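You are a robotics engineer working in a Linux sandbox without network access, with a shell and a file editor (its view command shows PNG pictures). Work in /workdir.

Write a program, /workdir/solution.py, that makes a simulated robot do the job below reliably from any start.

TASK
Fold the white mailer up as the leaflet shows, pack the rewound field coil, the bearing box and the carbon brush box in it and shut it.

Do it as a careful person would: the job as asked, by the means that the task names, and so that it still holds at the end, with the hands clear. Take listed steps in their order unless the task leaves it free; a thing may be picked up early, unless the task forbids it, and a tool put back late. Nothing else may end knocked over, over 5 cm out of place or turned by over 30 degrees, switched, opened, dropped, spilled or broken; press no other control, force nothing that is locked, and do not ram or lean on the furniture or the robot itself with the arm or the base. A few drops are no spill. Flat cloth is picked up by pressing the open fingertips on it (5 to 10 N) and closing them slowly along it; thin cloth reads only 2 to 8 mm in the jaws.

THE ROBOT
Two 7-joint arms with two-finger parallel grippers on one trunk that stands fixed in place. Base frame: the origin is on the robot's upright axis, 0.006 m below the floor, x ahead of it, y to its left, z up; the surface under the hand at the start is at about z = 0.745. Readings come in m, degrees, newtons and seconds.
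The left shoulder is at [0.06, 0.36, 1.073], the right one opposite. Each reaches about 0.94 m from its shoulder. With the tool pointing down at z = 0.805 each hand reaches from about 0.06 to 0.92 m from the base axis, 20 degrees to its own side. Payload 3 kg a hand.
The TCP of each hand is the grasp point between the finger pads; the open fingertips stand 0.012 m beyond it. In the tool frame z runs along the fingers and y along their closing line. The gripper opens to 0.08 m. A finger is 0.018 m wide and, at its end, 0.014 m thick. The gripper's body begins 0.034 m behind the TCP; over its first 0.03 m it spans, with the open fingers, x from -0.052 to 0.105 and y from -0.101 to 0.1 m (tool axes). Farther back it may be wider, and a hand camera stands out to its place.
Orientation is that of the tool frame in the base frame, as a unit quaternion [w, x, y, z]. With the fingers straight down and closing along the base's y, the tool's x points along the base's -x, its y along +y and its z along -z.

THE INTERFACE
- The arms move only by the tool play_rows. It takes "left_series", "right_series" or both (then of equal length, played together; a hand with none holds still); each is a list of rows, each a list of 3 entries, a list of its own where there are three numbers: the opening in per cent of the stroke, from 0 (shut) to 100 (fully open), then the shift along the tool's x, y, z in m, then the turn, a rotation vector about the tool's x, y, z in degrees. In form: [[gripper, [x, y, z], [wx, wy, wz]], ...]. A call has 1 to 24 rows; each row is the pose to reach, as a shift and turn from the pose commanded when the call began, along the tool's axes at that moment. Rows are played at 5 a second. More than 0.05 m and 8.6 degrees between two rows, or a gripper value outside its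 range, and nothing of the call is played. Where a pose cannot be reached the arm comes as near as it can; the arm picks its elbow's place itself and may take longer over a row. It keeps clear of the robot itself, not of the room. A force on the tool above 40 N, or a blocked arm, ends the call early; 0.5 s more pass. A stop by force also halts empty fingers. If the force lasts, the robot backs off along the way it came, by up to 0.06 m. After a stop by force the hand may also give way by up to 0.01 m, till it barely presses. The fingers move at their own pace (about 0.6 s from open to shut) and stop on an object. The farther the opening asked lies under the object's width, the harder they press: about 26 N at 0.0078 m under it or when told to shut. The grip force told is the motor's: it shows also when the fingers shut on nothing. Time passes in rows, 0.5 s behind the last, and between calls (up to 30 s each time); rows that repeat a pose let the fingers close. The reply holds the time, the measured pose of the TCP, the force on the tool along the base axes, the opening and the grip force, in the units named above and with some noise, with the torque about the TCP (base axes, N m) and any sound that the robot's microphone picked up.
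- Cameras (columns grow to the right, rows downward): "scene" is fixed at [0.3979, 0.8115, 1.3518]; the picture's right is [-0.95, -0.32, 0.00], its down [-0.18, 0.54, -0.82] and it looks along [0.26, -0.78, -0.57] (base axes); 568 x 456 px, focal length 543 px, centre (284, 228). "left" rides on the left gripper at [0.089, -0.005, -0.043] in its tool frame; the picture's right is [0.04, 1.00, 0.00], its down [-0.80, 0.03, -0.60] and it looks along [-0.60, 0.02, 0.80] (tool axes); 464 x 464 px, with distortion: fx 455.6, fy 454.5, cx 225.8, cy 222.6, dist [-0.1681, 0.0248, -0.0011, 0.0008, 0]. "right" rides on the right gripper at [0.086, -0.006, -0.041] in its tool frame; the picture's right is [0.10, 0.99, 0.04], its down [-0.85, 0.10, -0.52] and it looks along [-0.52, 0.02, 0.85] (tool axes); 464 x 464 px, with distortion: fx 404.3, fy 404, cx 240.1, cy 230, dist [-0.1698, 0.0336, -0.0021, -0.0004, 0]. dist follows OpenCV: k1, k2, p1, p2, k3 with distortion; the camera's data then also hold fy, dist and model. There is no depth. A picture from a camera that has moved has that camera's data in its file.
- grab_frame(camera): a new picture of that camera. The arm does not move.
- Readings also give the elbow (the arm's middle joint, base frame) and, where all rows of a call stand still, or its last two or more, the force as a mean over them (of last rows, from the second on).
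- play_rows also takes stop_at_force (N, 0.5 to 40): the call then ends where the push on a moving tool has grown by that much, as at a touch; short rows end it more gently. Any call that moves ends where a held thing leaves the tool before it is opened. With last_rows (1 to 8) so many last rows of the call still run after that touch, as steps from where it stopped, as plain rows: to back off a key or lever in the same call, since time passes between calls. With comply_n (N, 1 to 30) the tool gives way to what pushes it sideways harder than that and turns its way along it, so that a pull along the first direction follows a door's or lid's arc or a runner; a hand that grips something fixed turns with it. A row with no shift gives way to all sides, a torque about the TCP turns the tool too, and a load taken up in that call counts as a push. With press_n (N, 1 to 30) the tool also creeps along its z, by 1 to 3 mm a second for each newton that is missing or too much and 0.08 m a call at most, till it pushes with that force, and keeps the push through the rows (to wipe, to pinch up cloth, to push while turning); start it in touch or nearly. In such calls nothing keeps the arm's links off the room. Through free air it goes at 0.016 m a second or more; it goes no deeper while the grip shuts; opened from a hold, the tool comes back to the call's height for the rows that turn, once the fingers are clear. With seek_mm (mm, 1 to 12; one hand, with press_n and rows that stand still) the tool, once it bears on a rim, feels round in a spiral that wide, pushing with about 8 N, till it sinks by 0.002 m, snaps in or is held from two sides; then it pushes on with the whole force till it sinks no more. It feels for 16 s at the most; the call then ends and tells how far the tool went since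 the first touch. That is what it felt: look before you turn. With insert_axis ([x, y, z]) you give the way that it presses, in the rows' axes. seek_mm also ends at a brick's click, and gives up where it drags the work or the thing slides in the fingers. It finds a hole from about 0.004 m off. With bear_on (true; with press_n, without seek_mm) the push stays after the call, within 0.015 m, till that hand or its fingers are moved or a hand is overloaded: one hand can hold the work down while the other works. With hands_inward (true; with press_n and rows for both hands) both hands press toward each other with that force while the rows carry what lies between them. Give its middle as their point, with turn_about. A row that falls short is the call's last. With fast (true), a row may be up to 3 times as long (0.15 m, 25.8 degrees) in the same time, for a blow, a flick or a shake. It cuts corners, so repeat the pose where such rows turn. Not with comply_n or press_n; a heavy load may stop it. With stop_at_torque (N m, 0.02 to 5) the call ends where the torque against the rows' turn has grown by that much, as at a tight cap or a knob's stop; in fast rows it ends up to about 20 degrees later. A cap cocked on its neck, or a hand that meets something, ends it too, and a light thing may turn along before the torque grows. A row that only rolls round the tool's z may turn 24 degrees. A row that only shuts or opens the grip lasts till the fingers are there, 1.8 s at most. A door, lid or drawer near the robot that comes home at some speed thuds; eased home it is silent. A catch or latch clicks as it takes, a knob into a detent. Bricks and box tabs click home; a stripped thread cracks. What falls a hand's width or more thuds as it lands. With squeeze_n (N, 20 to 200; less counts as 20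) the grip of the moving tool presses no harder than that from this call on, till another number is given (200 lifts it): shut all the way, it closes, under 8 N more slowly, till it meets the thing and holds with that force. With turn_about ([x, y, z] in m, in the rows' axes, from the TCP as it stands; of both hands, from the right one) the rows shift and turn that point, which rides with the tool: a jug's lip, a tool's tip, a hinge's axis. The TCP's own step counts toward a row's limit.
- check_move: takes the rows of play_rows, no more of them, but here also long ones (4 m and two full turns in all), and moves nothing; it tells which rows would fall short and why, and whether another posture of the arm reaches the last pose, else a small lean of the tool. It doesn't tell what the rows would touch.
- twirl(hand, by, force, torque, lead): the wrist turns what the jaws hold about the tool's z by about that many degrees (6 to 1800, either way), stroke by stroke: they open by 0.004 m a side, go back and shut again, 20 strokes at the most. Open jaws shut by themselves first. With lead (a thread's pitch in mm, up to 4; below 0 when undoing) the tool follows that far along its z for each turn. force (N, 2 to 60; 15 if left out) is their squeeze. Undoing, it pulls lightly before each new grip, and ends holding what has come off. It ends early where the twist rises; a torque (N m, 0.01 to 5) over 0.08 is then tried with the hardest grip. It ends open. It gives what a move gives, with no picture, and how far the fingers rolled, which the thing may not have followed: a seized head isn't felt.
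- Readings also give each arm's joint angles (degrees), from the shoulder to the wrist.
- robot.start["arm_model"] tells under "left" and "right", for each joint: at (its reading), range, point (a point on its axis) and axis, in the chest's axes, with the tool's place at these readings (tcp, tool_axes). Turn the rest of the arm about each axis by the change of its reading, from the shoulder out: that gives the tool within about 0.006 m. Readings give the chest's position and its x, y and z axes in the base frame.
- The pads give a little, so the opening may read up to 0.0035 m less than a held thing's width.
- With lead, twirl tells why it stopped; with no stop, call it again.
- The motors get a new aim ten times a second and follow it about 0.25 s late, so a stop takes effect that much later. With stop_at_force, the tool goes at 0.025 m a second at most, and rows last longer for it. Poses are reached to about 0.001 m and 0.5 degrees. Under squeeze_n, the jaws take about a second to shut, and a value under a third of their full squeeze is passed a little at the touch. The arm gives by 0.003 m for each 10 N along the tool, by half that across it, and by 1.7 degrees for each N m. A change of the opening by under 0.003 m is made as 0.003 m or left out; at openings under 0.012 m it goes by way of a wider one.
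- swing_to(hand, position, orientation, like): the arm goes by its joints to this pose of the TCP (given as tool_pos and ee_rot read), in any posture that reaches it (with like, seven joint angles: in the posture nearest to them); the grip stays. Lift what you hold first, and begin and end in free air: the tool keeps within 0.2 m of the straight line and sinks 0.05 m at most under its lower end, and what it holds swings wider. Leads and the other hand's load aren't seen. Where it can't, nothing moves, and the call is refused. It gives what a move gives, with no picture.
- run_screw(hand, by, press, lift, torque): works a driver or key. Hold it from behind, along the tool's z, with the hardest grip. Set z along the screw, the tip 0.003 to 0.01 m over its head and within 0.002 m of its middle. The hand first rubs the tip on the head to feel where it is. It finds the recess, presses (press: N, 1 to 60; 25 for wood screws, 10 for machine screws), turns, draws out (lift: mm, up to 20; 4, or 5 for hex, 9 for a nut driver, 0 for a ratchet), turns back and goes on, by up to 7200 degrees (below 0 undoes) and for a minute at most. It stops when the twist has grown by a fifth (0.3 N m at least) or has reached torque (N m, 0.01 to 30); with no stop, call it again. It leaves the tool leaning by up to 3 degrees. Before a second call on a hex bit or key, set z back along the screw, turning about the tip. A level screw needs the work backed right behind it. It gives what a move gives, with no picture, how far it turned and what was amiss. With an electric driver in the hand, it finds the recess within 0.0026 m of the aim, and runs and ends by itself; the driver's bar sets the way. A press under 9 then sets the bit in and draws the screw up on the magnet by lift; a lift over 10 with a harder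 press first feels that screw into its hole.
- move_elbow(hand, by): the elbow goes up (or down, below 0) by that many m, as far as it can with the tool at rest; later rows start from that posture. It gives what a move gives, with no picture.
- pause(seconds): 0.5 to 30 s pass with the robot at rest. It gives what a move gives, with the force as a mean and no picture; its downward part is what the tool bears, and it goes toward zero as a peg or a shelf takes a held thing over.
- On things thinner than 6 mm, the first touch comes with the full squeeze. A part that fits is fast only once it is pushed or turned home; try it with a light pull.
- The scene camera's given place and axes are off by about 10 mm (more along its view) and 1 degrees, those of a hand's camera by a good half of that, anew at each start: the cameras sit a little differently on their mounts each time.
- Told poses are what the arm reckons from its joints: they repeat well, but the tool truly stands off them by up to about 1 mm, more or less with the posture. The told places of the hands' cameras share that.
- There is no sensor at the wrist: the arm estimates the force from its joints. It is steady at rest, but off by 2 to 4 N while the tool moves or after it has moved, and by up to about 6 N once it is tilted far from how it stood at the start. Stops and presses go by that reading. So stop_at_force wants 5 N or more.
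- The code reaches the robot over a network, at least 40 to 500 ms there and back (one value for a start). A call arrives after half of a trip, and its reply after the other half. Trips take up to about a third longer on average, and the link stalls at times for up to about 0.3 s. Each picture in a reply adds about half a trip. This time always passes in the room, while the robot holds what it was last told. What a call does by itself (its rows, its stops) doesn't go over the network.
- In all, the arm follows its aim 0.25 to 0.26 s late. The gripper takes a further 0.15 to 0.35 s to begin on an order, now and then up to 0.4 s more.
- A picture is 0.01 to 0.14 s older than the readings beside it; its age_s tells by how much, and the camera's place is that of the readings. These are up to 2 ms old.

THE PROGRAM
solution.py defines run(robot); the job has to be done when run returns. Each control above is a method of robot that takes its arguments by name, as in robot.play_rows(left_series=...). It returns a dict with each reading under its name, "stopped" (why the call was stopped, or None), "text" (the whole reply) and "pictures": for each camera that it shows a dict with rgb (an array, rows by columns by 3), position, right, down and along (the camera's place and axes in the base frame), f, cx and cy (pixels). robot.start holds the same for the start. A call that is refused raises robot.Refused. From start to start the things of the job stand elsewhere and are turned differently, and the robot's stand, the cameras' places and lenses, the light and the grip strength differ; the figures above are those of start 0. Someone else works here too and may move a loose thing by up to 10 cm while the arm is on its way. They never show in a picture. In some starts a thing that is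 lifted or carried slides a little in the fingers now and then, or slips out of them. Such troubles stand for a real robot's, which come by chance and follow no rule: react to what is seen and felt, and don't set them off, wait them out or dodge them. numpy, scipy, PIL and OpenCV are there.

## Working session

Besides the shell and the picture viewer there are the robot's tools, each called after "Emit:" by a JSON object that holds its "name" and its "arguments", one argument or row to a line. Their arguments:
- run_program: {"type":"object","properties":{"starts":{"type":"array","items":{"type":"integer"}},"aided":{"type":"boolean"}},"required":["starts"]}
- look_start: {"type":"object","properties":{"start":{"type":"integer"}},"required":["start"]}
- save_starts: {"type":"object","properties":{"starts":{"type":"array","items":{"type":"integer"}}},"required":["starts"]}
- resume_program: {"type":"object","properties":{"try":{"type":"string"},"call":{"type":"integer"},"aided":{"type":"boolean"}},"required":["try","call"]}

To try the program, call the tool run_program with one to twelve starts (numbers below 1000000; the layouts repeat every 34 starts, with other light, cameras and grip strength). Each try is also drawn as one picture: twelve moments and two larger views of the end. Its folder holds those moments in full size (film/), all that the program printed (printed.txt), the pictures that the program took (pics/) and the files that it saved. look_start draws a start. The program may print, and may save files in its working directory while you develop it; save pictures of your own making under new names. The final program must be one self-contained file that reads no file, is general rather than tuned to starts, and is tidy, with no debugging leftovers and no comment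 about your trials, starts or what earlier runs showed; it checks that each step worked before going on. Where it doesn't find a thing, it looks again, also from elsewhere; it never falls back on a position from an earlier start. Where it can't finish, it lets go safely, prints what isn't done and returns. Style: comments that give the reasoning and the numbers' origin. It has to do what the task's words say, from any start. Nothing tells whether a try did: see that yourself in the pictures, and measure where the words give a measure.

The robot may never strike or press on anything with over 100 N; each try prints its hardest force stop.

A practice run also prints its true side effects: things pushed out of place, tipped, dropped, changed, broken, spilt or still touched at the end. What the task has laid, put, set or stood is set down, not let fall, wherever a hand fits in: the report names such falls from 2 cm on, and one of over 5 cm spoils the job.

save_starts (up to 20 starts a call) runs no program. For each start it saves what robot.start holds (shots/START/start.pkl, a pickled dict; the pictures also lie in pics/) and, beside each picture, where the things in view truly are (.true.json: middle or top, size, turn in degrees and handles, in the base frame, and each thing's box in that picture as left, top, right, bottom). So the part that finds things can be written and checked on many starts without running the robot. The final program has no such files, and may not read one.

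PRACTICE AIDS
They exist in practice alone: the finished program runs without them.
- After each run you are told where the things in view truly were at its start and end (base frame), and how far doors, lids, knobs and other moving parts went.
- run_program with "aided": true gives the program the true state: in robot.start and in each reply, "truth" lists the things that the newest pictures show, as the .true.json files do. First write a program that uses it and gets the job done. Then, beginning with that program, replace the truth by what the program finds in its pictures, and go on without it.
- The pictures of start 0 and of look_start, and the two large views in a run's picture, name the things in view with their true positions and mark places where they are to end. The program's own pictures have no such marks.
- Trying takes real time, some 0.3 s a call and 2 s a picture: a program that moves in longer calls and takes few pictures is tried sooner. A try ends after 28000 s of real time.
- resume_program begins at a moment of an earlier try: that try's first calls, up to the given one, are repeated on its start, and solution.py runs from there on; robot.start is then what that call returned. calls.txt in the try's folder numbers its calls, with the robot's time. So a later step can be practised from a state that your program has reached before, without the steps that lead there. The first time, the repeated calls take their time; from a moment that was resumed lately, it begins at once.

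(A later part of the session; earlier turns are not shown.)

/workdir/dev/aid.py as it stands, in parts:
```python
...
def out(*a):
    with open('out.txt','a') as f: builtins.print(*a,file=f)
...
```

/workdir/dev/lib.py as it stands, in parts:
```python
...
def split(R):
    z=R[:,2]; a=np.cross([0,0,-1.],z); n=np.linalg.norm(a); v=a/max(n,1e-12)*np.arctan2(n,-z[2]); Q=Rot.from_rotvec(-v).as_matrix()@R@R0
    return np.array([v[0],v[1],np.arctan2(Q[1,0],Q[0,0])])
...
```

```bash
cd /workdir && cat src/6_job.py src/2_arms.py; cat lf su sm res full
```

```text
# ---------------------------------------------------------------- the job

ATTEMPTS = 6


class Job:
    """Each step looks before it acts and raises Setback if it fails, so that it can be begun again."""

    def __init__(self, robot):
        self.arms = Arms(robot)
        self.eyes = Eyes(self.arms)
        self.setbacks = []               # of the step in hand
        self.room = self.inland = None   # maps: how far it is to other people's things and to the bench's edge
        self.brink = self.goal = None    # where the mailer lies for its first fold and for the others
        self.free_ends = [RIGHT, LEFT, 0]

    def mailer(self):
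        return inverse(self.eyes.bench) @ self.eyes.mailer

    def mailer_near(self, place, x, y, degrees):
        off = inverse(place) @ self.mailer()
        return abs(off[0, 3]) < x and abs(off[1, 3]) < y and abs(yaw_of(off)) < degrees

    def take_stock(self):
        eyes = self.eyes
        views = eyes.survey(250 + 40 * len(self.setbacks))
        eyes.find_blank(views)
        eyes.calibrate(views)
        eyes.bench = shifted(eyes.bench, z=feel_bench(self.arms, eyes.bare_wood(views)[0]))
        eyes.calibrate(views)
        bare, edge = eyes.bare_wood(views)
        self.inland = apply(inverse(edge), BENCH_MAP)[..., 1]
        points = BENCH_MAP + (0, 0, GOODS_TOP)
        colours = eyes.colours(views, points)
        eyes.places = {name: spot(name, points, colours, eyes.wood) for name in GOODS}
        ours = np.zeros(bare.shape, np.uint8)
        for *_, outline in PANELS.values():
            corners = apply(self.mailer(), np.pad(outline, ((0, 0), (0, 1))))
            cv2.fillConvexPoly(ours, np.int32((corners - BENCH_MAP[0, 0])[:, :2] / 2), 1)
        for places in eyes.places.values():
            for place in places[:1]:
                ours[distance_from(place) < 45] = 1
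        self.room = distance_to(~bare & (distance_to(ours > 0) > 25) & (self.inland > 25))
        # First the front wall (124 from the middle) is to overhang by 30.  Then all lies on the
        # bench again, as near to the middle of the arms' reach as the edge allows.
        self.brink = edge @ pose((50, 94, 0))
        self.goal = flat_pose(0, edge[1, 3] + np.interp(edge[1, 3], (290, 400, 460), (160, 130, 105)), 3)

    def in_the_way(self, points):
        """How deep these points lie in the space that the blank and the hands will sweep."""
        start, end = (apply(T, BLANK_MIDDLE) for T in (self.mailer(), self.brink))
        x, y, _ = np.moveaxis(abs(apply(inverse(self.goal), points)), -1, 0)
        return np.max([300 - np.linalg.norm(points - middle, axis=-1) for middle in np.linspace(start, end, 5)]
                      + [np.minimum(410 - x, 170 - y), 335 - x], axis=0)

    def take(self, name, place):
        """One obstruction may mean that the thing has been moved; after two, its other sides are tried."""
        crosswise = sum(isinstance(setback, Obstructed) for setback in self.setbacks) in (2, 3)
        return pick_up(self.arms, name, place, crosswise)

    def clear_away(self, name):
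        """If the thing is in the way, put it on the nearest free spot that the same hand reaches."""
        places = self.eyes.places
        place = self.eyes.find(name)
        if self.in_the_way(np.array([*place[:2], 0])) < 5:
            return
        side = nearer_hand(place[0])
        shortfalls = [self.in_the_way(BENCH_MAP) + 5, (120 - self.room) / 2, 2 * (55 - self.inland),
                      stretch(side, BENCH_MAP[..., 0], BENCH_MAP[..., 1]) - 750, -side * BENCH_MAP[..., 0]]
        shortfalls += [90 - distance_from(other) for key in GOODS if key != name for other in places[key][:1]]
        x, y, _ = best_point(distance_from(place) + 30 * np.maximum(shortfalls, 0).sum(0))
        self.take(name, place)
        places[name].insert(0, np.array([x, y]))
        park(self.arms, side, name, x, y)

    def square_blank(self):
        eyes = self.eyes
        for _ in range(4):
            eyes.find_blank(eyes.views_from(eyes.bench, [pose((250, 380, 500), tool(55, 0, -7))]))
            if self.mailer_near(self.brink, 20, 10, 4):
                eyes.calibrate(eyes.views_from(eyes.mailer, [pose((120, -110, 330), tool(115, 10, -8)),
                                                             pose((240, -70, 350), tool(60, 0, -8)),
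                                                             pose((170, 60, 330), tool(5))]))
                return eyes.watch()
            slide_blank(self.arms, self.mailer(), self.brink)
        raise Setback("the blank does not follow the fingers")

    def fold(self, action, expected):
        """Make a fold and see that it stays.  Free creases come to rest within 20 degrees of the
        `expected` angles, and locked ones within 8."""
        hidden = {name: angle for name, angle in expected.items() if angle == HIDDEN}

        def stays(*guesses):
            self.eyes.watch(expected, *guesses)
            return all(self.eyes.angles[name] > angle - (8 if angle == UPRIGHT else 20)
                       for name, angle in expected.items() if name not in hidden)

        undone = {name: 0 if name in hidden else self.eyes.angles[name] for name in expected}
        if not (self.setbacks and stays(undone)):
            action()
            if not stays():
                raise Setback("it did not stay folded")
        self.eyes.angles |= hidden

    def front(self):
        if not self.mailer_near(self.brink, 40, 14, 6):
            self.square_blank()
        fold_front(self.arms)

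    def back(self):
        fold_back(self.arms, self.eyes.angles, self.eyes.bench @ self.goal)
        self.eyes.mailer = self.arms.frame

    def in_place(self, action, *arguments):
        """Before the action, fetch the open mailer back by its front wall if it has been shoved off."""
        arms, eyes = self.arms, self.eyes
        if eyes.angles["lid"] < 15 and not self.mailer_near(self.goal, 40, 25, 10):
            grip = pinch_front_wall(arms, LEFT, min(eyes.angles["front"], UPRIGHT))
            arms.frame = eyes.mailer = eyes.bench @ self.goal
            arms.move(LEFT, grip, step=10)
            arms.let_go()
            eyes.watch()
        action(arms, eyes.angles, *arguments)

    def first_side(self, arms, angles):
        if angles["front"] < 63:   # a crease stays anywhere within 13 degrees; this is too low to be caught
            push_front_in(arms)
            self.eyes.watch()
        lock_first_side(arms, self.eyes.angles)

    def put_in(self, name):
        """Look and act till the thing is seen to lie well.  If it slips on the way, it may land anywhere."""
        arms, eyes = self.arms, self.eyes
        for _ in range(5):
            place = eyes.find(name)
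            lies = inverse(self.mailer()) @ flat_pose(*place)
            x, y, heading = *lies[:2, 3], yaw_of(lies)
            if over_floor(lies[:3, 3]):
                end = round(x / 55)
                if clear_of_lid(name, x, y, heading):
                    self.free_ends = [free for free in self.free_ends if free != end]
                    return
                eyes.watch()
                drag(arms, (x, y), place_in_row(end, 60))
            elif abs(x) < 210 and abs(y) < 40:
                eyes.watch()
                drag(arms, (x, y), (np.sign(x) * 260, -20))
            else:
                side = self.take(name, place)
                middle = self.mailer()[:2, 3]
                eyes.places[name] = [place, (place[:2] + middle) / 2, middle]
                arms.frame = eyes.mailer
                pack(arms, side, name, self.free_ends[0])
                eyes.places[name].reverse()
        raise Setback("it does not lie well in the mailer")

    def shut(self):
        shut = {"lid": UPRIGHT} | dict.fromkeys(["tuck", ("wing", LEFT), ("wing", RIGHT)], HIDDEN)
        self.eyes.watch(*[shut, dict.fromkeys(shut, 0)] * bool(self.setbacks))
        self.in_place(shut_lid)
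        self.eyes.watch(shut)
        if self.eyes.angles["lid"] < UPRIGHT - 8:
            raise Setback("it has sprung up again")

    def steps(self):
        """In the leaflet's order.  The angles are those at which the creases come to rest."""
        def locked(side):
            inside = [(name, side) for name in ("top", "inner", "front ear", "back ear")]
            return dict.fromkeys(["front", "back", ("outer", side)], UPRIGHT) | dict.fromkeys(inside, HIDDEN)

        def fold(expected, *action):
            return partial(self.fold, partial(self.in_place, *action), expected)

        yield "finding the blank", self.take_stock
        for name in GOODS:
            yield f"making room where the {name} lies", partial(self.clear_away, name)
        yield "laying the blank square", self.square_blank
        yield "folding the front wall up", partial(self.fold, self.front, {"front": 67})
        yield "folding the back wall up", partial(self.fold, self.back, {"back": 61})
        for side in (RIGHT, LEFT):
            ears = {("front ear", side): 70, ("back ear", side): 70}
            yield f"folding the {NAME[side]} ears in", fold(ears, fold_ears, side)
        yield "creasing the right wall", fold({("outer", RIGHT): 45, "front": 68}, crease_first_side)
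        yield "locking the right wall", fold(locked(RIGHT), self.first_side)
        yield "locking the left wall", fold(locked(LEFT), lock_second_side)
        for name in GOODS:
            yield f"packing the {name}", partial(self.put_in, name)
        yield "shutting the lid", self.shut

    def carry_out(self, what, step):
        self.setbacks = []
        while len(self.setbacks) < ATTEMPTS:
            try:
                step()
                return True
            except Setback as setback:
                print(f"While {what}: {setback}")
                self.setbacks.append(setback)
                self.arms.let_go()
        return False


def run(robot):
    job = Job(robot)
    steps = list(job.steps())
    while steps and job.carry_out(*steps[0]):
        steps.pop(0)
    print("Not done: " + ", ".join(what for what, _ in steps) if steps else "The mailer is folded, packed and shut.")
# ---------------------------------------------------------------- moving the arms

BENCH = pose((0, 0, 745), turn("z", -90))   # the bench frame, at the told height
ABOVE_ALL = 285                             # a hand at this height clears the upright lid
ASIDE = pose((420, 400, 330), tool(90))     # where an idle hand waits, in the bench frame


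class Arms:
    """Plays paths, given in `frame`, and keeps track of what the hands were last told."""

    def __init__(self, robot):
        self.robot = robot
        self.reading = robot.start
        self.frame = np.eye(4)
        self.told = {side: self.measured(side) for side in SIDES}
        self.width = {side: min(self.opening(side), OPEN) for side in SIDES}
        self.clicked = False
        self.busy = RIGHT   # the hand that moved last

    def measured(self, side):
        w, x, y, z = self.reading[NAME[side] + "_ee_rot"]
        return pose(1000 * np.array(self.reading[NAME[side] + "_tool_pos"]),
                    Rotation.from_quat([x, y, z, w]).as_matrix())

    def opening(self, side):
        return 1000 * self.reading[NAME[side] + "_gripper_width"]

    def force(self, side):
        key = NAME[side] + "_mean force"
        return self.frame[:3, :3].T @ self.reading.get(key, self.reading[NAME[side] + "_wrist_force"])

    def here(self, side):
        return inverse(self.frame) @ self.told[side]

    def height(self, side):
        """How high the lowest corner of the fingertips really is."""
        return apply(inverse(self.frame) @ self.measured(side), tip_corners(self.opening(side)))[:, 2].min()

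    def call(self, control, **arguments):
        try:
            reply = getattr(self.robot, control)(**arguments)
        except self.robot.Refused as refusal:
            raise Setback(f"refused: {refusal}") from None
        if "left_tool_pos" in reply:
            self.reading = reply
        self.clicked |= "click" in str(reply.get("heard", ""))
        return reply

    def move(self, side, path=None, width=None, **how):
        return self.move_both({side: path}, {side: width}, **how)

    def nudge(self, side, x=0, y=0, z=0, width=None, **how):
        return self.move(side, shifted(self.here(side), x, y, z), width, **how)

    def jaws(self, side, width, **how):
        self.move(side, None, width, hold=2, **how)

    def move_both(self, paths, widths=None, step=20, hold=0, over=None, **options):
        """Go through the poses in `paths` (side: a pose or a list) with the openings in `widths`,
        `step` mm a row at most, and stay for `hold` rows.  With `over`, the way to the first pose
        leads up to that height, across and down.  True if an asked-for touch ended the move."""
        stations = {}
        for side, path in paths.items():
            self.busy = side
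            path = self.here(side) if path is None else path
            path = path if isinstance(path, list) else [path]
            if over:
                path = [shifted(T, z=max(over - T[2, 3], 0)) for T in (self.here(side), path[0])] + path
            width = (widths or {}).get(side)
            if not isinstance(width, list):
                self.width[side] = self.width[side] if width is None else width
                width = [self.width[side]] * len(path)
            stations[side] = [(self.told[side], self.width[side])]
            stations[side] += [(self.frame @ T, w) for T, w in zip(path, width)]
        rows = {side: [] for side in stations}
        for i in range(max(map(len, stations.values())) - 1):
            legs = {side: (s[min(i, len(s) - 1)], s[min(i + 1, len(s) - 1)]) for side, s in stations.items()}
            count = max(self.rows_needed(a[0], b[0], 40 if over and i < 3 else step) for a, b in legs.values())
            for side, ((A, wa), (B, wb)) in legs.items():
                rows[side] += [(blend(A, B, t), wa + (wb - wa) * t) for t in fractions(count)]
        return self.play({side: r + r[-1:] * hold for side, r in rows.items()}, options)

    @staticmethod
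    def rows_needed(A, B, step):
        turns = [blend(A, B, t)[:3, :3] for t in np.linspace(0, 1, 5)]
        degrees = 4 * max(np.linalg.norm(turn_vector(a.T @ b)) for a, b in zip(turns, turns[1:]))
        # 8 degrees a row keeps under the limit of 8.6.
        return max(1, int(np.ceil(max(np.linalg.norm(B[:3, 3] - A[:3, 3]) / step, degrees / 8) - 1e-6)))

    def play(self, rows, options):
        while any(rows.values()):
            series = {}
            for side, r in rows.items():
                steps = [(inverse(self.told[side]) @ T, w) for T, w in r[:24]]
                series[NAME[side] + "_series"] = [
                    [float(np.clip(100 * w / OPEN, 0, 100)), (D[:3, 3] / 1000).tolist(),
                     turn_vector(D[:3, :3]).tolist()] for D, w in steps]
            reply = self.call("play_rows", **series, **options)
            stop = reply["stopped"] or next((key for key in reply if "out of reach" in key), "")
            row = re.search(r"row (\d+)", stop)
            played = int(row.group(1)) if row else 24
            for side, r in rows.items():
                self.told[side], self.width[side] = r[:played][-1]
            rows = {side: r[played:] for side, r in rows.items()}
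            if not stop:
                continue
            # After any stop the robot takes both hands' measured poses as the commanded ones.
            meant, self.told = self.told, {side: self.measured(side) for side in SIDES}
            empty = any(self.opening(side) < 1 for side in SIDES if NAME[side] + " hand" in stop)
            if "held thing left" in stop and not empty:
                # Card that gives way between the jaws sets this off too.  Go on, with both hands
                # back at their aims; whoever holds something checks the opening afterwards.
                remaining = max(map(len, rows.values()))
                count = max(self.rows_needed(self.told[side], meant[side], 20) for side in SIDES)
                for side in SIDES:
                    back = [(blend(self.told[side], meant[side], t), self.width[side]) for t in fractions(count)]
                    rows[side] = back + (rows.get(side) or back[-1:] * remaining)
            elif "stop_at_force" in options and ("as was asked" in stop or "force on the tool" in stop):
                return True
            else:
                raise Setback(stop)
        return False

    def swing(self, side, T):
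        """Go to a pose (base frame) by the joints, ending with the elbow over the shoulder."""
        joints = self.reading[NAME[side] + "_joint angles"]
        x, y, z, w = Rotation.from_matrix(T[:3, :3]).as_quat().tolist()
        like = [wrapped(joints[0] + joints[2]), 0, 0, joints[3], 0, 45, joints[6]]
        with suppress(Setback):
            self.call("swing_to", hand=NAME[side], position=(T[:3, 3] / 1000).tolist(),
                      orientation=[w, x, y, z], like=[float(angle) for angle in like])
            self.told = {side: self.measured(side) for side in SIDES}

    def unwind(self):
        """Over many moves an arm's first and third joint wind up against each other, till it is in
        its own way.  This undoes that; the hands have to be in free air."""
        for side in SIDES:
            if abs(self.reading[NAME[side] + "_joint angles"][2]) > 30:
                self.swing(side, self.told[side])

    def let_go(self):
        """Open the hands, draw them back along their fingers and put them aside.  The one that was
        at work goes first, while the other one still holds the mailer down."""
        for side in (self.busy, -self.busy):
            with suppress(Setback):
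                self.move(side, hold=1, squeeze_n=200)
                if self.opening(side) > 1:   # empty fingers stay shut, or they might catch an edge beside them
                    self.jaws(side, min(self.opening(side) + 35, OPEN))
            with suppress(Setback):
                lifted = shifted(self.here(side), z=15)
                self.move(side, [lifted, lifted @ pose((0, 0, -70))], step=10)
            try:
                self.move(side, inverse(self.frame) @ BENCH @ mirrored(ASIDE, side), over=ABOVE_ALL)
            except Setback:
                self.swing(side, BENCH @ mirrored(ASIDE, side))
        self.unwind()

    def feel_down(self, side, depth, step):
        """Lower the hand till it touches; the height of its fingertips then, or None."""
        lowest = self.here(side)[2, 3] - depth
        while self.here(side)[2, 3] > lowest + 1:
            self.nudge(side, z=lowest - self.here(side)[2, 3], step=step, stop_at_force=5)
            # The force reading alone is too rough; a real touch also keeps the hand from going on.
            height = self.height(side)
            self.nudge(side, z=-2.5, hold=1)
            if self.height(side) > height - 1.2:
                height = self.height(side)
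                self.nudge(side, z=2.5)
                return height
        return None

    def bear_down(self, side, newtons, steps=8):
        """Shift the hand up or down, 3 mm a step at most, till it reads this upward force.
        Returns how far it has risen."""
        start = self.here(side)[2, 3]
        for _ in range(steps):
            missing = newtons - self.force(side)[2]
            if abs(missing) > 2:
                self.nudge(side, z=-np.clip(missing / STIFFNESS, -3, 3), hold=2)
        return self.here(side)[2, 3] - start


#!/bin/bash
# filtered log of the last N runs (default 1)
for d in $(ls -d /workdir/runs/*/ | sort -V | tail -${1:-1}); do echo $d; grep -v "views_from\|set_down\|pick_up\|park\|look_at\|slide_b\|feel_b" $d/out.txt | awk -v n=${2:-0} '{k=($1 ~ /^[0-9]+$/)?$1:$2; if (k !~ /^[0-9]+$/ || k+0>=n) print}'; done
#!/bin/bash
# short summary of the last N runs
for d in $(ls -d /workdir/runs/*/ | sort -V | tail -${1:-1}); do echo $(basename $d) $(grep -h "square_wing" $d/out.txt | grep -o "box.*\|rw=.*" | tr '\n' ' '); grep "^##\|^   !" $d/out.txt | grep -v "   !.*held thing\|click" | sed 's/; the commanded pose.*//; s/(the readings.*//' | cut -c1-170; done
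#!/bin/bash
# summary of the last N runs
for d in $(ls -d /workdir/runs/*/ | sort -V | tail -${1:-1}); do echo $d; grep "watch\|^##\|^   !" $d/out.txt | grep -v "held thing" | cut -c1-230; done
#!/bin/bash
# ./res folder call firststep laststep   (0 find,1-3 clear,4 square,5 front,6 back,7-8 ears,9 crease,10 lock1,11 lock2,12-14 pack,15 shut)
cat > /workdir/solution.py <<F
import sys; sys.path.insert(0,'/workdir/dev')
import core, aid
def run(robot):
    j=aid.resume(robot,'$1',$2)
    aid.guarded(lambda:all(j.carry_out(*s) for s in list(j.steps())[$3:$4+1]))
F
/workdir/build
#!/bin/bash
cat > /workdir/solution.py <<F
import sys; sys.path.insert(0,'/workdir/dev')
import core, aid
def run(robot):
    aid.S.cheat=${1:-True}
    aid.guarded(lambda:core.run(robot))
F
/workdir/build
```

```bash
cd /workdir && tail -45 runs/106_start90/out.txt | cut -c1-260
```

```text
302 set_down:67 L[-1,-2,19 F-1,0,7 g34.7/18N] 
303 set_down:67 L[-3,-3,19 F1,0,3 g34.7/18N] 
304 set_down:68 L[-2,-2,19 F0,0,3 g42.8] 
305 set_down:69 L[-3,-3,90 F1,0,3 g42.8] 
306 look_at:33 L[-5,493,273 F1,0,4 g79.7] R[420,400,318 F1,1,-1 g49.6] box 0,0,-1/0,0,0 
== 307 look brush -3,487,95 err 1,0,1d
308 views_from:86 L[-170,-29,298 F-1,0,2 g79.7] R[168,-29,298 F-1,3,0 g79.7] box 1,1,-1/0,0,0 
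== 310 watch q0.78 0s moved -2,0,0d err 2.4,0.8,-0.8/-0.2 F=94(89)
311 fold_wings:62 R[30,62,213 F-1,2,-1 g69.8] box 2,1,-1/0,0,0 
312 fold_wings:63 R[30,62,212 F-1,2,-1 g2.8/24N] 
313 fold_wings:65 R[30,63,212 F-1,1,5 g2.8/24N] 
315 fold_wing:36 L[-121,115,136 F-1,0,3 g49.6] 
316 fold_wing:37 L[-58,70,137 F1,-2,4 g49.9] box 3,0,-1/0,0,0 lw=152
317 fold_wing:39 L[-56,61,137 F2,2,4 g6.8/4N] box 2,1,-1/0,0,0 B=90 lw=172
318 let_wing_go:44 L[-57,61,137 F0,0,4 g30.1] box 2,1,0/0,0,0 lw=152
319 let_wing_go:45 L[-57,49,137 F0,-1,5 g50.2] lw=129
320 let_wing_go:46 L[-136,47,137 F-2,-2,3 g50.2] box 2,1,-1/0,0,0 lw=93
321 fold_wings:69 R[30,62,212 F0,2,-1 g50.5] 
322 fold_wings:70 R[210,61,282 F-2,2,0 g50.5] 
324 fold_wings:62 L[-31,62,212 F0,-1,4 g70.1] 
325 fold_wings:63 L[-31,62,212 F0,-1,4 g2.8/24N] 
326 fold_wings:65 L[-31,63,212 F-1,-1,10 g2.8/24N] 
328 fold_wing:36 R[121,114,137 F0,2,-1 g50.5] box 2,1,-1/0,-1,0 
329 fold_wing:37 R[57,71,137 F3,0,0 g50.8] box 1,0,-1/0,0,-1 rw=157
330 fold_wing:39 R[55,60,137 F0,4,-1 g7.4/7N] box 2,1,-1/0,0,0 rw=172
331 tuck_in:12 L[-31,63,212 F1,-1,3 g37.8] box 2,2,-1/0,0,0 
332 tuck_in:13 L[-1,110,219 F0,-1,3 g37.8] box 2,2,-1/0,0,-1 
333 tuck_in:14 L[0,48,169 F0,3,11 g38.1] R[56,60,137 F-1,-1,0 g7.4/19N] box 3,2,-1/0,-1,0 T=102
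334 tuck_in:15 L[0,49,168 F0,4,8 g34.1/4N] box 2,2,-1/0,-1,0 T=108
335 let_wing_go:44 R[56,60,137 F1,0,0 g30.4] box 2,2,-1/0,0,0 rw=159
336 let_wing_go:45 R[56,48,137 F-1,1,-2 g50.5] rw=135
337 let_wing_go:46 R[135,46,138 F0,1,-1 g50.2] rw=103
339 square_wing:54 R[140,16,133 F0,3,1 g80.0] box 3,2,-1/0,0,1 rw=90
340 lean_on_wall:76 R[94,0,83 F0,1,1 g49.9] box 3,2,-1/0,0,0 
341 lean_on_wall:77 R[92,1,73 F0,1,16 g50.5] 
   ! 342 {'stopped': 'stopped in row 6 (left hand): the held thing left the tool; the commanded pose is now the measured one'}
   ! 343 {'stopped': 'stopped in row 3 (left hand): the held thing left the tool; the commanded pose is now the measured one'}
344 tuck_in:21 L[1,-38,84 F1,-1,8 g32.5] ri=85 rt=95 rw=103 L=72 T=114
345 tuck_in:23 L[0,-57,93 F0,7,7 g33.2/2N] box 3,2,-1/0,0,1 rw=114 L=76 T=100
346 shut_lid:37 L[0,-70,67 F2,3,5 g32.5] box 3,1,-1/0,0,1 rw=132 L=91 T=89
347 shut_lid:39 L[0,-70,126 F1,0,2 g32.2] 
348 leave_wall:81 R[185,0,97 F0,2,0 g49.9] box 5,1,0/0,0,1 
350 views_from:86 L[-169,-30,297 F2,2,3 g79.7] R[168,-30,298 F-1,2,0 g80.0] box 4,1,0/0,0,1 
== 352 watch q0.87 1s moved 2,-1,2d err 2.1,1.4,-0.1/-0.8 F=94(89) L=91 T=90 lw=90 rw=90(132) rt=90(95) ri=90(85)
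## The mailer is folded, packed and shut.
```

```bash
cd /workdir && ls runs/106_start90 runs/106_start90/film; grep -n "look \|set_down:6[79]\|drag" runs/106_start90/out.txt | tail -30 | cut -c1-200; echo; tail -32 runs/106_start88/out.txt | cut -c1-220; grep -n "look \|drag" runs/106_start88/out.txt | tail -12 | cut -c1-200; cat src/4_move.py
```

```text
runs/106_start90:
calls.txt
film
film.png
log.pkl
out.txt
pics
printed.txt
solution.py

runs/106_start90/film:
00_0s.png
01_33s.png
02_74s.png
03_98s.png
04_125s.png
05_184s.png
06_232s.png
07_331s.png
08_421s.png
09_528s.png
10_728s.png
11_783s.png
12:== 17 look field 119,452,32 err -3,1,2d
19:24 set_down:67 R[418,451,6 F-1,1,0 g42.5/19N] 
20:25 set_down:67 R[418,451,6 F-1,-1,5 g42.5/19N] 
21:26 set_down:67 R[419,450,6 F-1,2,0 g42.5/20N] 
23:28 set_down:69 R[418,450,76 F1,1,-1 g50.5] 
25:== 30 look box 122,736,111 err -2,-1,-0d
32:37 set_down:67 R[468,528,7 F-1,2,-1 g41.8/20N] 
33:38 set_down:67 R[468,528,7 F-2,1,4 g41.8/19N] 
34:39 set_down:67 R[467,528,7 F-1,2,-1 g41.8/19N] 
36:41 set_down:69 R[468,528,76 F0,1,0 g49.6] 
38:== 43 look brush -517,483,20 err 1,-1,-1d
229:== 262 look field 418,452,92 err 0,0,2d
236:269 set_down:67 R[42,-4,15 F-1,1,0 g42.5/19N] 
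237:270 set_down:67 R[42,-4,14 F1,0,5 g42.5/18N] 
238:271 set_down:67 R[41,-4,15 F-1,1,1 g42.5/18N] 
240:273 set_down:69 R[26,-4,83 F0,3,-1 g50.5] 
242:== 275 look field 40,491,95 err 1,0,-0d
244:== 277 look box 467,530,90 err 0,0,0d
251:285 set_down:67 R[-48,-3,15 F0,2,-1 g41.8/18N] 
252:286 set_down:67 R[-48,-3,15 F0,0,4 g41.8/19N] 
253:287 set_down:67 R[-48,-3,15 F0,1,0 g41.8/20N] 
255:289 set_down:69 R[-32,-3,84 F-1,2,-1 g49.6] 
257:== 291 look box -52,485,5 err 2,0,-0d
259:== 293 look brush -516,484,20 err 2,0,-1d
266:301 set_down:67 L[-2,-3,20 F0,-1,2 g34.7/18N] 
267:302 set_down:67 L[-1,-2,19 F-1,0,7 g34.7/18N] 
268:303 set_down:67 L[-3,-3,19 F1,0,3 g34.7/18N] 
270:305 set_down:69 L[-3,-3,90 F1,0,3 g42.8] 
272:== 307 look brush -3,487,95 err 1,0,1d

294 fold_wing:36 L[-121,114,137 F1,0,2 g50.0] 
295 fold_wing:37 L[-57,70,137 F-1,-1,2 g50.2] lw=152
296 fold_wing:39 L[-56,61,137 F3,3,2 g7.1/5N] box 1,1,0/0,0,0 lw=172
297 let_wing_go:44 L[-56,60,137 F2,1,2 g30.4] lw=153
298 let_wing_go:45 L[-56,48,137 F2,1,3 g50.3] lw=131
299 let_wing_go:46 L[-136,46,137 F2,0,3 g50.2] lw=94
300 fold_wings:69 R[30,63,211 F0,-1,-1 g50.0] 
301 fold_wings:70 R[210,62,281 F-2,0,-2 g50.0] 
303 fold_wings:62 L[-30,61,213 F2,1,1 g70.2] 
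304 fold_wings:63 L[-30,61,212 F1,1,1 g2.8/33N] 
305 fold_wings:65 L[-30,62,212 F1,0,6 g2.8/33N] 
307 fold_wing:36 R[120,114,136 F0,-1,-3 g50.0] 
308 fold_wing:37 R[57,70,137 F0,-1,-2 g50.2] box 0,0,0/0,0,0 rw=156 B=90
309 fold_wing:39 R[55,60,137 F-1,1,-3 g7.4/8N] box 1,3,0/0,0,0 rw=172
310 tuck_in:12 L[-30,62,212 F1,0,0 g37.8] box 2,3,0/0,0,0 
311 tuck_in:13 L[1,109,219 F0,2,1 g37.8] box 1,1,0/0,0,-1 
312 tuck_in:14 L[0,48,169 F1,4,7 g38.2] box 1,1,0/0,0,0 T=105
313 tuck_in:15 L[0,48,168 F1,7,4 g32.2/6N] box 1,0,0/0,0,1 T=113
314 let_wing_go:44 R[55,58,137 F-1,0,-4 g29.8] box 1,0,0/0,0,0 rw=158
315 let_wing_go:45 R[55,48,137 F-1,0,-4 g49.8] rw=136
316 let_wing_go:46 R[135,47,136 F-1,-1,-4 g49.8] rw=103
318 square_wing:54 R[141,16,132 F-1,1,-2 g79.8] rw=88
319 lean_on_wall:76 R[94,0,82 F0,-2,-2 g49.8] 
320 lean_on_wall:77 R[92,1,74 F-1,0,15 g49.8] rt=92
321 tuck_in:21 L[1,-39,83 F1,-2,4 g32.9/2N] ri=86 rt=95 rw=96 L=72 T=117
322 tuck_in:23 L[-1,-61,93 F1,5,3 g32.8] box 1,-1,0/0,0,1 rw=103 L=77 F=89 T=100
323 shut_lid:37 L[0,-70,69 F-1,4,4 g32.6] L=91 T=89
324 shut_lid:39 L[-1,-71,127 F0,2,-1 g32.4] 
325 leave_wall:81 R[184,0,97 F-2,0,-5 g49.8] 
327 views_from:86 L[-169,-30,298 F1,3,0 g79.7] R[169,-30,297 F0,0,1 g79.8] 
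== 329 watch q0.86 1s moved 0,-1,1d err 1.6,-0.1,0.1/0.2 L=93 T=90 lw=90 rw=90(103) rt=90(95) ri=90(85)
## The mailer is folded, packed and shut.
12:== 17 look field 117,625,34 err -1,-5,1d
25:== 30 look box -458,571,119 err 1,-2,0d
27:== 32 look brush 204,585,115 err -1,-5,0d
210:== 242 look field 332,700,90 err 0,-2,0d
223:== 255 look field 35,502,94 err 0,0,0d
225:== 257 look box -458,573,119 err 1,0,-0d
238:== 270 look box -54,496,3 err 1,0,-0d
241:== 273 look brush 412,587,90 err 0,-1,1d
254:== 286 look brush -9,500,95 err 0,1,2d
# ---------------------------------------------------------------- moving the goods and the blank

NOTCH = np.array([151.0, 63.0])   # the inner corner between an ear and a side wall of the flat blank
CARRY = 45                        # fingertip height at which a held thing clears the others
GRIP_HEIGHT = 7                   # clears the card and leaves 9 mm or more of the goods between the pads


def upright(side, x, y, twist=0):
    """Fingers down and camera to the robot; close to its shoulder and far out, the hand has to lean."""
    return tool(90 - twist, 0, np.interp(stretch(side, x, y), (240, 330, 750, 860), (-25, 0, 0, 38)))


def distance_to(mask):
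    """For each point of the bench map, how far the nearest one in `mask` is."""
    return 2 * ndimage.distance_transform_edt(~mask)


def distance_from(place):
    return np.linalg.norm(BENCH_MAP[..., :2] - place[:2], axis=-1)


def best_point(cost):
    return BENCH_MAP[np.unravel_index(cost.argmin(), cost.shape)]


def feel_bench(arms, bare):
    """The height of the bench top, felt where the wood is bare all round."""
    x, y, _ = best_point(distance_from((0, 520)) - 20 * np.minimum(distance_to(~bare), 70))
    side = nearer_hand(x)
    arms.move_both({side: at((x, y, 32), tool(90)), -side: mirrored(ASIDE, -side)}, {side: 0}, over=150, hold=1)
    height = arms.feel_down(side, 64, step=1.5)
    arms.nudge(side, z=60)
    if height is None:
        raise Setback("the bench top was not felt")
    return height


def slide_blank(arms, blank, goal):
    """Two fingertips in opposite notches cage the blank, without squeezing it, and slide it toward
    `goal`.  The arms allow the line between them 70 degrees either way, so a large turn takes two goes."""
    yaw, wanted = yaw_of(blank), yaw_of(goal @ inverse(blank))
    choices = []
    for diagonal in ((1, 1), (1, -1)):
        line = wrapped(yaw + diagonal[1] * np.degrees(np.arctan2(*NOTCH[::-1])), 180)
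        swing = np.clip(line + wanted, -70, 70) - line
        choices.append((abs(line) > 70, round(abs(wanted - swing)), abs(line - 20), swing, diagonal))
    *_, swing, diagonal = min(choices)
    right_corner = np.array(diagonal) * np.sign(blank[0, :2] @ (NOTCH * diagonal))
    half_tip = np.array([14, 9])

    def in_notch(side, T, gap, z):
        x, y, _ = apply(T, (*side * right_corner * (NOTCH + abs(T[:2, :2].T) @ half_tip + gap), 0))
        return resting((x, y, z), upright(side, x, y))

    arms.move_both({side: [in_notch(side, blank, 14, z) for z in (50, 7)] for side in SIDES},
                   dict.fromkeys(SIDES, 0), over=120, hold=1)
    ride = {}
    for side in SIDES:
        felt = arms.feel_down(side, 10, step=1)   # None beyond the bench's edge
        if felt is not None and felt > 2:
            raise Setback("a fingertip came down on the card")
        ride[side] = 1.7 if felt is None else felt + 1.3   # about half the card's thickness
        arms.move(side, in_notch(side, blank, 14, ride[side]))
    arms.move_both({side: in_notch(side, blank, 2, ride[side]) for side in SIDES}, step=5)
    # Shifting comes first: only at the goal is there sure to be room for turning.
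    way = apply(goal, BLANK_MIDDLE) - apply(blank, BLANK_MIDDLE)
    path = [shifted(blank, *way * t) for t in np.linspace(0, 1, 5)]
    path += [path[-1] @ about(BLANK_MIDDLE, "z", a) for a in np.linspace(0, swing, 2 + int(abs(swing) / 3))]
    arms.move_both({side: [in_notch(side, T, 2, ride[side]) for T in path] for side in SIDES}, step=12)
    arms.move_both({side: [in_notch(side, path[-1], 8, z) for z in (ride[side], 50)] for side in SIDES})


def pick_up(arms, name, place, crosswise):
    """Take a thing across its width, or `crosswise` to that.  Returns the hand that holds it."""
    x, y, heading = place
    side = nearer_hand(x)
    _, length, width = GOODS[name]
    twist = wrapped(wrapped(heading + 90, 90 if length == width else 180) + 90 * crosswise, 180)
    opening = min((length if crosswise else width) + 26, OPEN)
    grip = resting((x, y, GRIP_HEIGHT), upright(side, x, y, twist), corners=tip_corners(width / 2))
    arms.move(side, [shifted(grip, z=70), shifted(grip, z=22)], opening, step=40, hold=1)
    if arms.move(side, grip, step=4, stop_at_force=7) and arms.height(side) > 12:
        raise Obstructed(f"a finger came down on something at the {name}")
    arms.move(side, None, 0, hold=4, squeeze_n=20)   # the gentlest grip, for the cartons' sake
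    check_grip(arms, side, 12, length + 10, "the " + name)
    arms.nudge(side, z=CARRY - GRIP_HEIGHT, step=10)
    check_grip(arms, side, 12, length + 10, "the " + name)
    return side


def set_down(arms, side, name, spot_on):
    """Lower the held thing toward the pose `spot_on` till it stands, and let go of it."""
    check_grip(arms, side, 12, OPEN, "the " + name)
    arms.move(side, shifted(spot_on, z=22), hold=1)
    arms.feel_down(side, 30, step=2)
    arms.jaws(side, arms.opening(side) + 8, squeeze_n=200)
    arms.move(side, arms.here(side) @ pose((0, 0, -70)), step=12)


def park(arms, side, name, x, y):
    standing = resting((x, y, GRIP_HEIGHT), upright(side, x, y))
    arms.move(side, shifted(standing, z=CARRY - GRIP_HEIGHT))
    set_down(arms, side, name, standing)


def place_in_row(end, width):
    """Where a thing of this width is to lie: in the middle of the mailer or at one `end`.  On the left
    the outer finger just has room; on the right the lid's wing may lean in as far as x = 73."""
    return np.array([end * (66.5 - width / 2) - 2.5, -3])


def clear_of_lid(name, x, y, heading):
    """Whether the wings (at x = -82 and 73) and the tuck flap (y = -55) pass a thing that lies so."""
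    _, length, width = GOODS[name]
    along, across = abs(cos_sin(heading)) @ ((length, width), (width, length)) / 2
    return -80 + along < x < 71 - along and y > -52 + across


def pack(arms, side, name, end):
    """The hand is longer than the box, so at an `end` it leans inward: that keeps its palm and the
    finger's root off the side wall."""
    standing = at((*place_in_row(end, arms.opening(side)), CARD + GRIP_HEIGHT + 4), tool(90, -13 * end))
    # The thing stays low till it is beside the mailer and then goes over the side wall, in front of the lid.
    way_in = nearer_hand(arms.here(side)[0, 3])
    arms.move(side, [at((way_in * 260, -10, CARRY), tool(90)), at((way_in * 190, -10, 90), tool(90)),
                     shifted(standing, z=82)])
    set_down(arms, side, name, standing)


def drag(arms, start, end):
    """Close to a wall the fingers have no room round a thing, so they draw it away by its top."""
    side = nearer_hand(start[0])
    start = (start[0], min(start[1], 5))   # any farther back, the hand would come down on the lid
    R = tool(90, 13 * np.sign(end[0] - start[0]))
    arms.move(side, [resting((start[0], -10, 110), R), resting((*start, 70), R)], 0, over=ABOVE_ALL, hold=1)
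    top = arms.feel_down(side, 58, step=2)   # it may lean on the wall
    if top is not None:
        arms.move(side, [resting((*place, top - 6 / STIFFNESS), R) for place in (start, end)], step=4, hold=1)
    arms.nudge(side, z=90, step=10)
```

```bash
cd /workdir && sed -n 1,200p dev/aid.py | grep -n "box" | head; python3 - <<'E'
import glob,re
for d in sorted(glob.glob('runs/0[89]*')+glob.glob('runs/106*')):
    try: L=open(d+'/out.txt').read().split('\n')
    except: continue
    box=None;res=None;rw=None;err=None
    for l in L:
        m=re.search(r' box (-?\d+),(-?\d+),(-?\d+)/(\S+)',l)
        if m: box=m.groups()
        m=re.search(r'watch.*err (\S+)',l)
        if m and res is None: err=m.group(1)
        m=re.search(r'lean_on_wall:\d+ R\[(\S+) (\S+)',l)
        if m: res=(m.groups(),box,err)
    last=[l for l in L if 'watch' in l]
    if res: print(d,res,last[-1].split('err')[-1][-70:])
E
```

```text
8:class S: n=0; ang={}; shown={}; box=None; things={}; log=[]; watches=[]; fresh=set(); cheat=False; job=None; states={}; finds=[]
23:        S.box=pose(B.mean(0)-R@A.mean(0),R)
47:        if S.box is not None and S.job.eyes.mailer is not None:
48:            D=inverse(S.job.eyes.mailer)@S.box; b=f'{f(D[:3,3])}/{f(turn_vector(D[:3,:3]))}'
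49:            if b!=S.shown.get('box'): o+=' box '+b; S.shown['box']=b
51:        out(o); S.log.append(dict(n=S.n,told=dict(a.told),width=dict(a.width),frame=a.frame,box=S.box,ang=dict(S.ang),meas={s:a.measured(s) for s in SIDES},w={s:a.opening(s) for s in SIDES},q={s:a.reading[NAME[s]+'_joint angles'] for s in SIDES}))
65:        S.watches.append(dict(n=S.n,views=[(v.args,v.err) for v in S.views],before=before,guesses=g,box=S.box,ang=dict(S.ang),white=e.white,wood=e.wood,after=(e.mailer,dict(e.angles))))
67:        if S.box is not None: D=inverse(e.mailer)@S.box; o+=f' err {f(D[:3,3],1)}/{turn_vector(D[:3,:3])[2]:.1f}'
74:    if S.box is not None: D=inverse(e.mailer)@S.box; o+=f' err {f(D[:3,3],1)}/{turn_vector(D[:3,:3])[2]:.1f}'
95:    S.n=call; S.ang=r['ang']; S.box=r['box']; j.arms.frame=r['frame']; j.arms.told=r.get('told',r['meas']); j.arms.width=r.get('width',r['w']); return j
runs/085_start11 (('94,1,74', 'F-3,1,15'), ('1', '3', '0', '0,0,-1'), '1.5,2.9,-0.5/-0.4')  1.9,-0.5,-0.5/-0.3 L=91 rw=90(103)
runs/086_start12 (('94,1,73', 'F3,0,14'), ('-1', '-2', '0', '0,0,-2'), '0.5,1.2,0.1/0.4')  0.5,2.1,0.1/0.1 F=94(89) L=91 T=90 lw=90 rw=90(103)
runs/087_start20 (('94,2,74', 'F-2,-3,19'), ('-1', '-1', '0', '0,0,0'), '-0.2,-0.3,-0.4/-0.3')  -0.4,0.2,-0.4/0.1 F=94(89) L=91 T=90 lw=90 rw=90(103)
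runs/087_start21 (('94,3,73', 'F3,1,20'), ('-1', '-2', '0', '0,0,-3'), '0.9,1.1,0.0/0.0')  0.6,0.2,0.0/-0.7 L=91 T=90 lw=90 rw=90(103)
runs/087_start22 (('95,1,72', 'F-2,-1,16'), ('-2', '-1', '-1', '0,0,-1'), '-1.2,1.4,-0.7/0.3')  -2.0,0.5,-0.7/0.1 L=91 T=90 lw=90 rw=90(103)
runs/087_start42 (('96,2,72', 'F4,-3,16'), ('0', '1', '0', '0,0,-1'), '0.7,0.8,-0.4/-0.2')  1.1,0.3,-0.4/-0.1 L=91 T=90 lw=90 rw=90(103)
runs/087_start51 (('94,2,74', 'F1,1,17'), ('1', '-1', '0', '0,0,-2'), '1.0,1.4,-0.1/0.1')  0.7,1.5,-0.1/0.3 L=91 T=90 lw=90 rw=90(103)
runs/088_start34 (('94,0,74', 'F-2,3,15'), ('1', '-1', '0', '0,0,-1'), '1.0,0.4,-0.4/-0.1')  1.4,0.5,-0.4/0.2 L=91 T=90 lw=90 rw=90(103)
runs/088_start35 (('96,2,73', 'F0,0,16'), ('-1', '-2', '0', '0,0,-1'), '-0.2,0.7,-0.3/0.7')  -0.1,1.3,-0.3/-0.1 F=94(89) L=91 T=90 lw=90 rw=90(103)
runs/088_start36 (('96,1,72', 'F1,-1,19'), ('-1', '-1', '0', '0,0,-1'), '-0.5,0.4,0.2/-0.2')  -0.3,2.3,0.2/-0.0 F=96(89) L=91 T=90 lw=90 rw=90(103)
runs/088_start37 (('94,1,73', 'F0,-3,16'), ('-1', '-4', '0', '0,0,-3'), '2.1,0.5,-0.3/-0.2')  2.0,-0.1,-0.3/0.4 rw=90(103)
runs/088_start38 (('94,2,74', 'F2,2,22'), ('0', '-2', '-1', '0,0,-1'), '1.2,1.0,-1.1/-0.6')  1.0,0.1,-1.1/-0.3 L=90 T=90 lw=90 rw=90(103)
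runs/088_start39 (('94,2,73', 'F1,-2,17'), ('-1', '-2', '-1', '0,0,-3'), '0.3,0.6,-0.8/0.4')  0.5,-0.1,-0.8/0.1 L=91 T=90 lw=90 rw=90(103)
runs/088_start41 (('93,2,73', 'F0,0,16'), ('-2', '-5', '-1', '0,0,-4'), '0.7,-0.4,-0.9/-0.1')  0.4,-0.9,-0.9/0.7 rw=90(103)
runs/088_start43 (('94,2,73', 'F-1,1,13'), ('-1', '-3', '0', '0,0,-3'), '0.0,1.6,-0.4/-0.3')  0.0,1.0,-0.4/-0.1 F=94(89) rw=90(103)
runs/089_start37 (('93,1,74', 'F0,-1,20'), ('0', '-4', '0', '0,0,-2'), '1.9,0.3,-0.3/-0.2')  2.1,1.8,-0.3/-0.2 L=90 T=90 lw=90 rw=90(103)
runs/090_start41 (('94,2,74', 'F0,0,17'), ('-1', '-3', '-1', '0,0,-3'), '0.6,-0.7,-0.9/-0.0')  0.3,1.6,-0.9/0.3 L=91 T=90 lw=90 rw=90(103)
runs/091_start43 (('94,1,74', 'F-1,-1,14'), ('-2', '-3', '0', '0,0,-3'), '0.1,1.5,-0.4/-0.4')  0.4,2.6,-0.4/-0.3 F=94(89) L=91 T=90 lw=90 rw=90(103)
runs/093_start43 (('93,2,74', 'F-2,1,14'), ('0', '1', '0', '0,0,0'), '0.2,1.4,-0.4/-0.4')  0.0,2.4,-0.4/-0.2 F=94(89) L=91 T=90 lw=90 rw=90
runs/094_start45 (('94,2,74', 'F2,4,18'), ('2', '0', '0', '0,0,0'), '2.0,0.1,-0.4/0.3')  1.9,1.2,-0.4/-0.2 F=94(89) L=91 T=90 lw=90 lt=90(83) li=90(96) rw=90
runs/094_start46 (('94,2,74', 'F3,-3,17'), ('2', '1', '0', '0,0,0'), '0.0,0.9,0.1/-0.6')  0.6,1.0,0.1/-0.2 L=91 T=90 lw=90(94) rw=90(96) rt=90(95) ri=90(86)
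runs/094_start47 (('92,1,74', 'F0,-1,19'), ('0', '1', '0', '0,0,1'), '0.1,1.2,-0.5/-0.1')  0.1,0.9,-0.5/0.2 L=92 T=90 lw=90 lt=90(86) rw=90(96)
runs/094_start48 (('93,2,74', 'F1,1,22'), ('0', '1', '0', '0,0,-1'), '1.4,1.5,-0.3/-0.3')  1.6,2.2,-0.3/-0.1 F=94(89) L=91 T=90 lw=90 rw=90(94)
runs/094_start49 (('94,1,74', 'F1,3,18'), ('1', '4', '0', '0,0,0'), '0.5,1.6,0.2/-0.1')  0.6,0.9,0.2/0.0 L=91 T=90 lw=90 rw=90(94)
runs/095_start44 (('94,1,75', 'F1,-5,17'), ('1', '2', '0', '0,0,0'), '0.5,-2.1,-0.4/-0.2')  0.9,-0.4,-0.4/1.0 L=91 T=90 lw=90 rw=90(97)
runs/096_start40 (('94,1,74', 'F1,2,17'), ('0', '0', '-1', '0,0,0'), '0.3,1.1,-0.6/0.4')  0.5,1.0,-0.6/0.0 F=93(89) L=92 T=90 lw=90(94) rw=90(96)
runs/096_start50 (('94,2,74', 'F3,-4,15'), ('1', '1', '0', '0,0,0'), '1.8,0.9,0.1/0.2')  1.3,0.2,0.1/0.1 L=90 T=90 lw=90 rw=90(94)
runs/096_start52 (('94,1,74', 'F-1,-1,20'), ('2', '3', '0', '0,0,1'), '0.5,0.5,0.2/0.6')  0.5,1.0,0.2/0.2 F=93(89) L=90 T=90 lw=90 rw=90(98)
runs/096_start53 (('92,0,73', 'F3,-8,18'), ('3', '1', '0', '0,0,0'), '0.7,2.0,-0.4/-0.2')  1.2,0.7,0.3/-0.3 L=91 T=90 lw=90 rw=90(103) rt=90(95) ri=90(85)
runs/096_start54 (('91,1,74', 'F0,4,14'), ('1', '1', '0', '0,0,0'), '1.3,1.9,-0.2/-0.5') ,2.2,-0.2/-0.3 F=94(89) L=91 T=90 lw=90 rw=90(102) rt=90(95) ri=90(86)
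runs/096_start55 (('93,2,74', 'F-2,-5,17'), ('-1', '1', '-1', '0,0,0'), '-0.7,1.6,-0.8/0.0')  -0.5,1.3,-0.8/-0.4 F=97(89) L=91 T=90 lw=90 rw=90(95)
runs/096_start56 (('93,2,74', 'F0,1,18'), ('1', '2', '-1', '0,0,0'), '-0.3,1.2,-1.0/0.3')  0.6,1.4,-1.0/-0.3 F=94(89) L=91 T=90 lw=90 rw=90(97)
runs/096_start57 (('92,1,74', 'F0,-1,19'), ('1', '0', '0', '0,0,0'), '0.9,0.5,0.4/-0.2')  1.8,0.7,0.4/0.1 L=90 T=90 lw=90 rw=90(96) rt=90(95) ri=90(85)
runs/097_start68 (('93,1,74', 'F1,-1,18'), ('2', '-1', '-1', '0,0,2'), '0.4,0.9,-0.6/0.6')  0.6,0.8,-0.6/-0.4 L=92 T=90 lw=90 rw=90(101) rt=90(95) ri=90(85)
runs/097_start69 (('93,1,74', 'F0,2,18'), ('0', '1', '0', '0,0,0'), '-0.1,0.7,-0.4/0.4')  0.0,1.1,-0.4/-0.0 F=94(89) L=91 T=90 lw=90 rw=90
runs/097_start70 (('94,1,74', 'F0,0,21'), ('2', '3', '1', '0,0,1'), '0.8,2.0,0.6/-0.0')  1.4,3.4,0.6/-0.0 F=94(89) L=92 T=90 lw=90 rw=90 rt=90(95) ri=90(85)
runs/097_start71 (('93,2,74', 'F1,0,18'), ('0', '1', '0', '0,0,0'), '0.6,0.9,-0.4/0.7')  0.7,0.1,-0.4/0.6 L=91 T=90 lw=90 rw=90
runs/097_start73 (('94,1,73', 'F4,2,17'), ('1', '-1', '-1', '0,0,1'), '0.7,-0.9,-0.9/-0.3')  1.3,-1.0,-0.9/-0.6 L=90 T=90 lw=90 rw=90
runs/097_start75 (('93,2,74', 'F-3,1,17'), ('-1', '2', '-1', '0,0,0'), '-0.6,1.1,-0.9/0.2')  -0.8,0.7,-0.9/-0.2 L=92 T=90 lw=90 rw=90
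runs/097_start76 (('93,2,74', 'F-2,-4,20'), ('1', '1', '0', '0,0,0'), '0.4,1.4,0.0/-0.3')  0.4,0.8,0.0/-0.2 L=91 T=90 lw=90 rw=90
runs/098_start72 (('92,2,74', 'F2,1,21'), ('1', '0', '0', '0,0,0'), '0.3,0.5,0.0/0.5')  0.4,0.2,0.0/0.3 L=91 T=90 lw=90 rw=90 rt=90(95) ri=90(86)
runs/098_start74 (('94,1,74', 'F-2,2,18'), ('1', '1', '0', '0,0,0'), '0.2,0.3,-0.3/0.4')  -0.1,2.2,-0.3/0.2 F=94(89) L=91 T=90 lw=90 rw=90 rt=90(95) ri=90(86)
runs/098_start77 (('93,2,74', 'F-3,-2,18'), ('0', '2', '-1', '0,0,0'), '0.1,0.7,-0.8/0.1')  0.0,1.2,-0.8/-0.2 L=91 T=90 lw=90 rw=90
runs/098_start78 (('93,0,74', 'F4,1,17'), ('1', '3', '0', '0,0,0'), '0.1,1.3,-0.4/-0.2')  0.5,0.5,-0.4/0.6 L=90 T=90 lw=90 rw=90
runs/098_start79 (('94,2,75', 'F3,-3,16'), ('1', '1', '0', '0,0,1'), '1.1,-0.4,0.1/-0.4')  1.2,0.1,0.1/-0.1 L=91 T=90 lw=90 rw=90 ri=90(86)
runs/098_start80 (('93,2,74', 'F-3,2,20'), ('0', '-2', '0', '0,0,0'), '-0.1,0.0,-0.2/-0.6')  -0.4,0.2,-0.2/-0.0 F=94(89) L=91 T=90 lw=90 rw=90
runs/098_start81 (('93,2,74', 'F-6,1,20'), ('1', '3', '-1', '0,0,0'), '0.5,0.1,-0.7/0.0')  0.5,0.0,-0.7/0.1 L=90 T=90 lw=90 rw=90
runs/098_start82 (('93,1,74', 'F2,0,17'), ('0', '1', '0', '0,0,1'), '0.4,-1.1,-0.3/0.3')  0.0,-0.2,-0.3/0.9 L=89 T=90 lw=90 rw=90
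runs/106_start83 (('93,2,74', 'F2,0,17'), ('1', '1', '0', '0,0,1'), '0.5,0.0,-0.3/-0.4')  1.1,0.9,-0.3/-0.1 F=93(89) L=91 T=90 lw=90 rw=90 rt=90(95) ri=90(85)
runs/106_start88 (('92,1,74', 'F-1,0,15'), ('1', '0', '0', '0,0,0'), '1.1,0.4,0.1/-0.0')  1.6,-0.1,0.1/0.2 L=93 T=90 lw=90 rw=90(103) rt=90(95) ri=90(85)
runs/106_start90 (('92,1,73', 'F0,1,16'), ('3', '2', '-1', '0,0,0'), '2.4,0.8,-0.8/-0.2') ,1.4,-0.1/-0.8 F=94(89) L=91 T=90 lw=90 rw=90(132) rt=90(95) ri=90(85)
```

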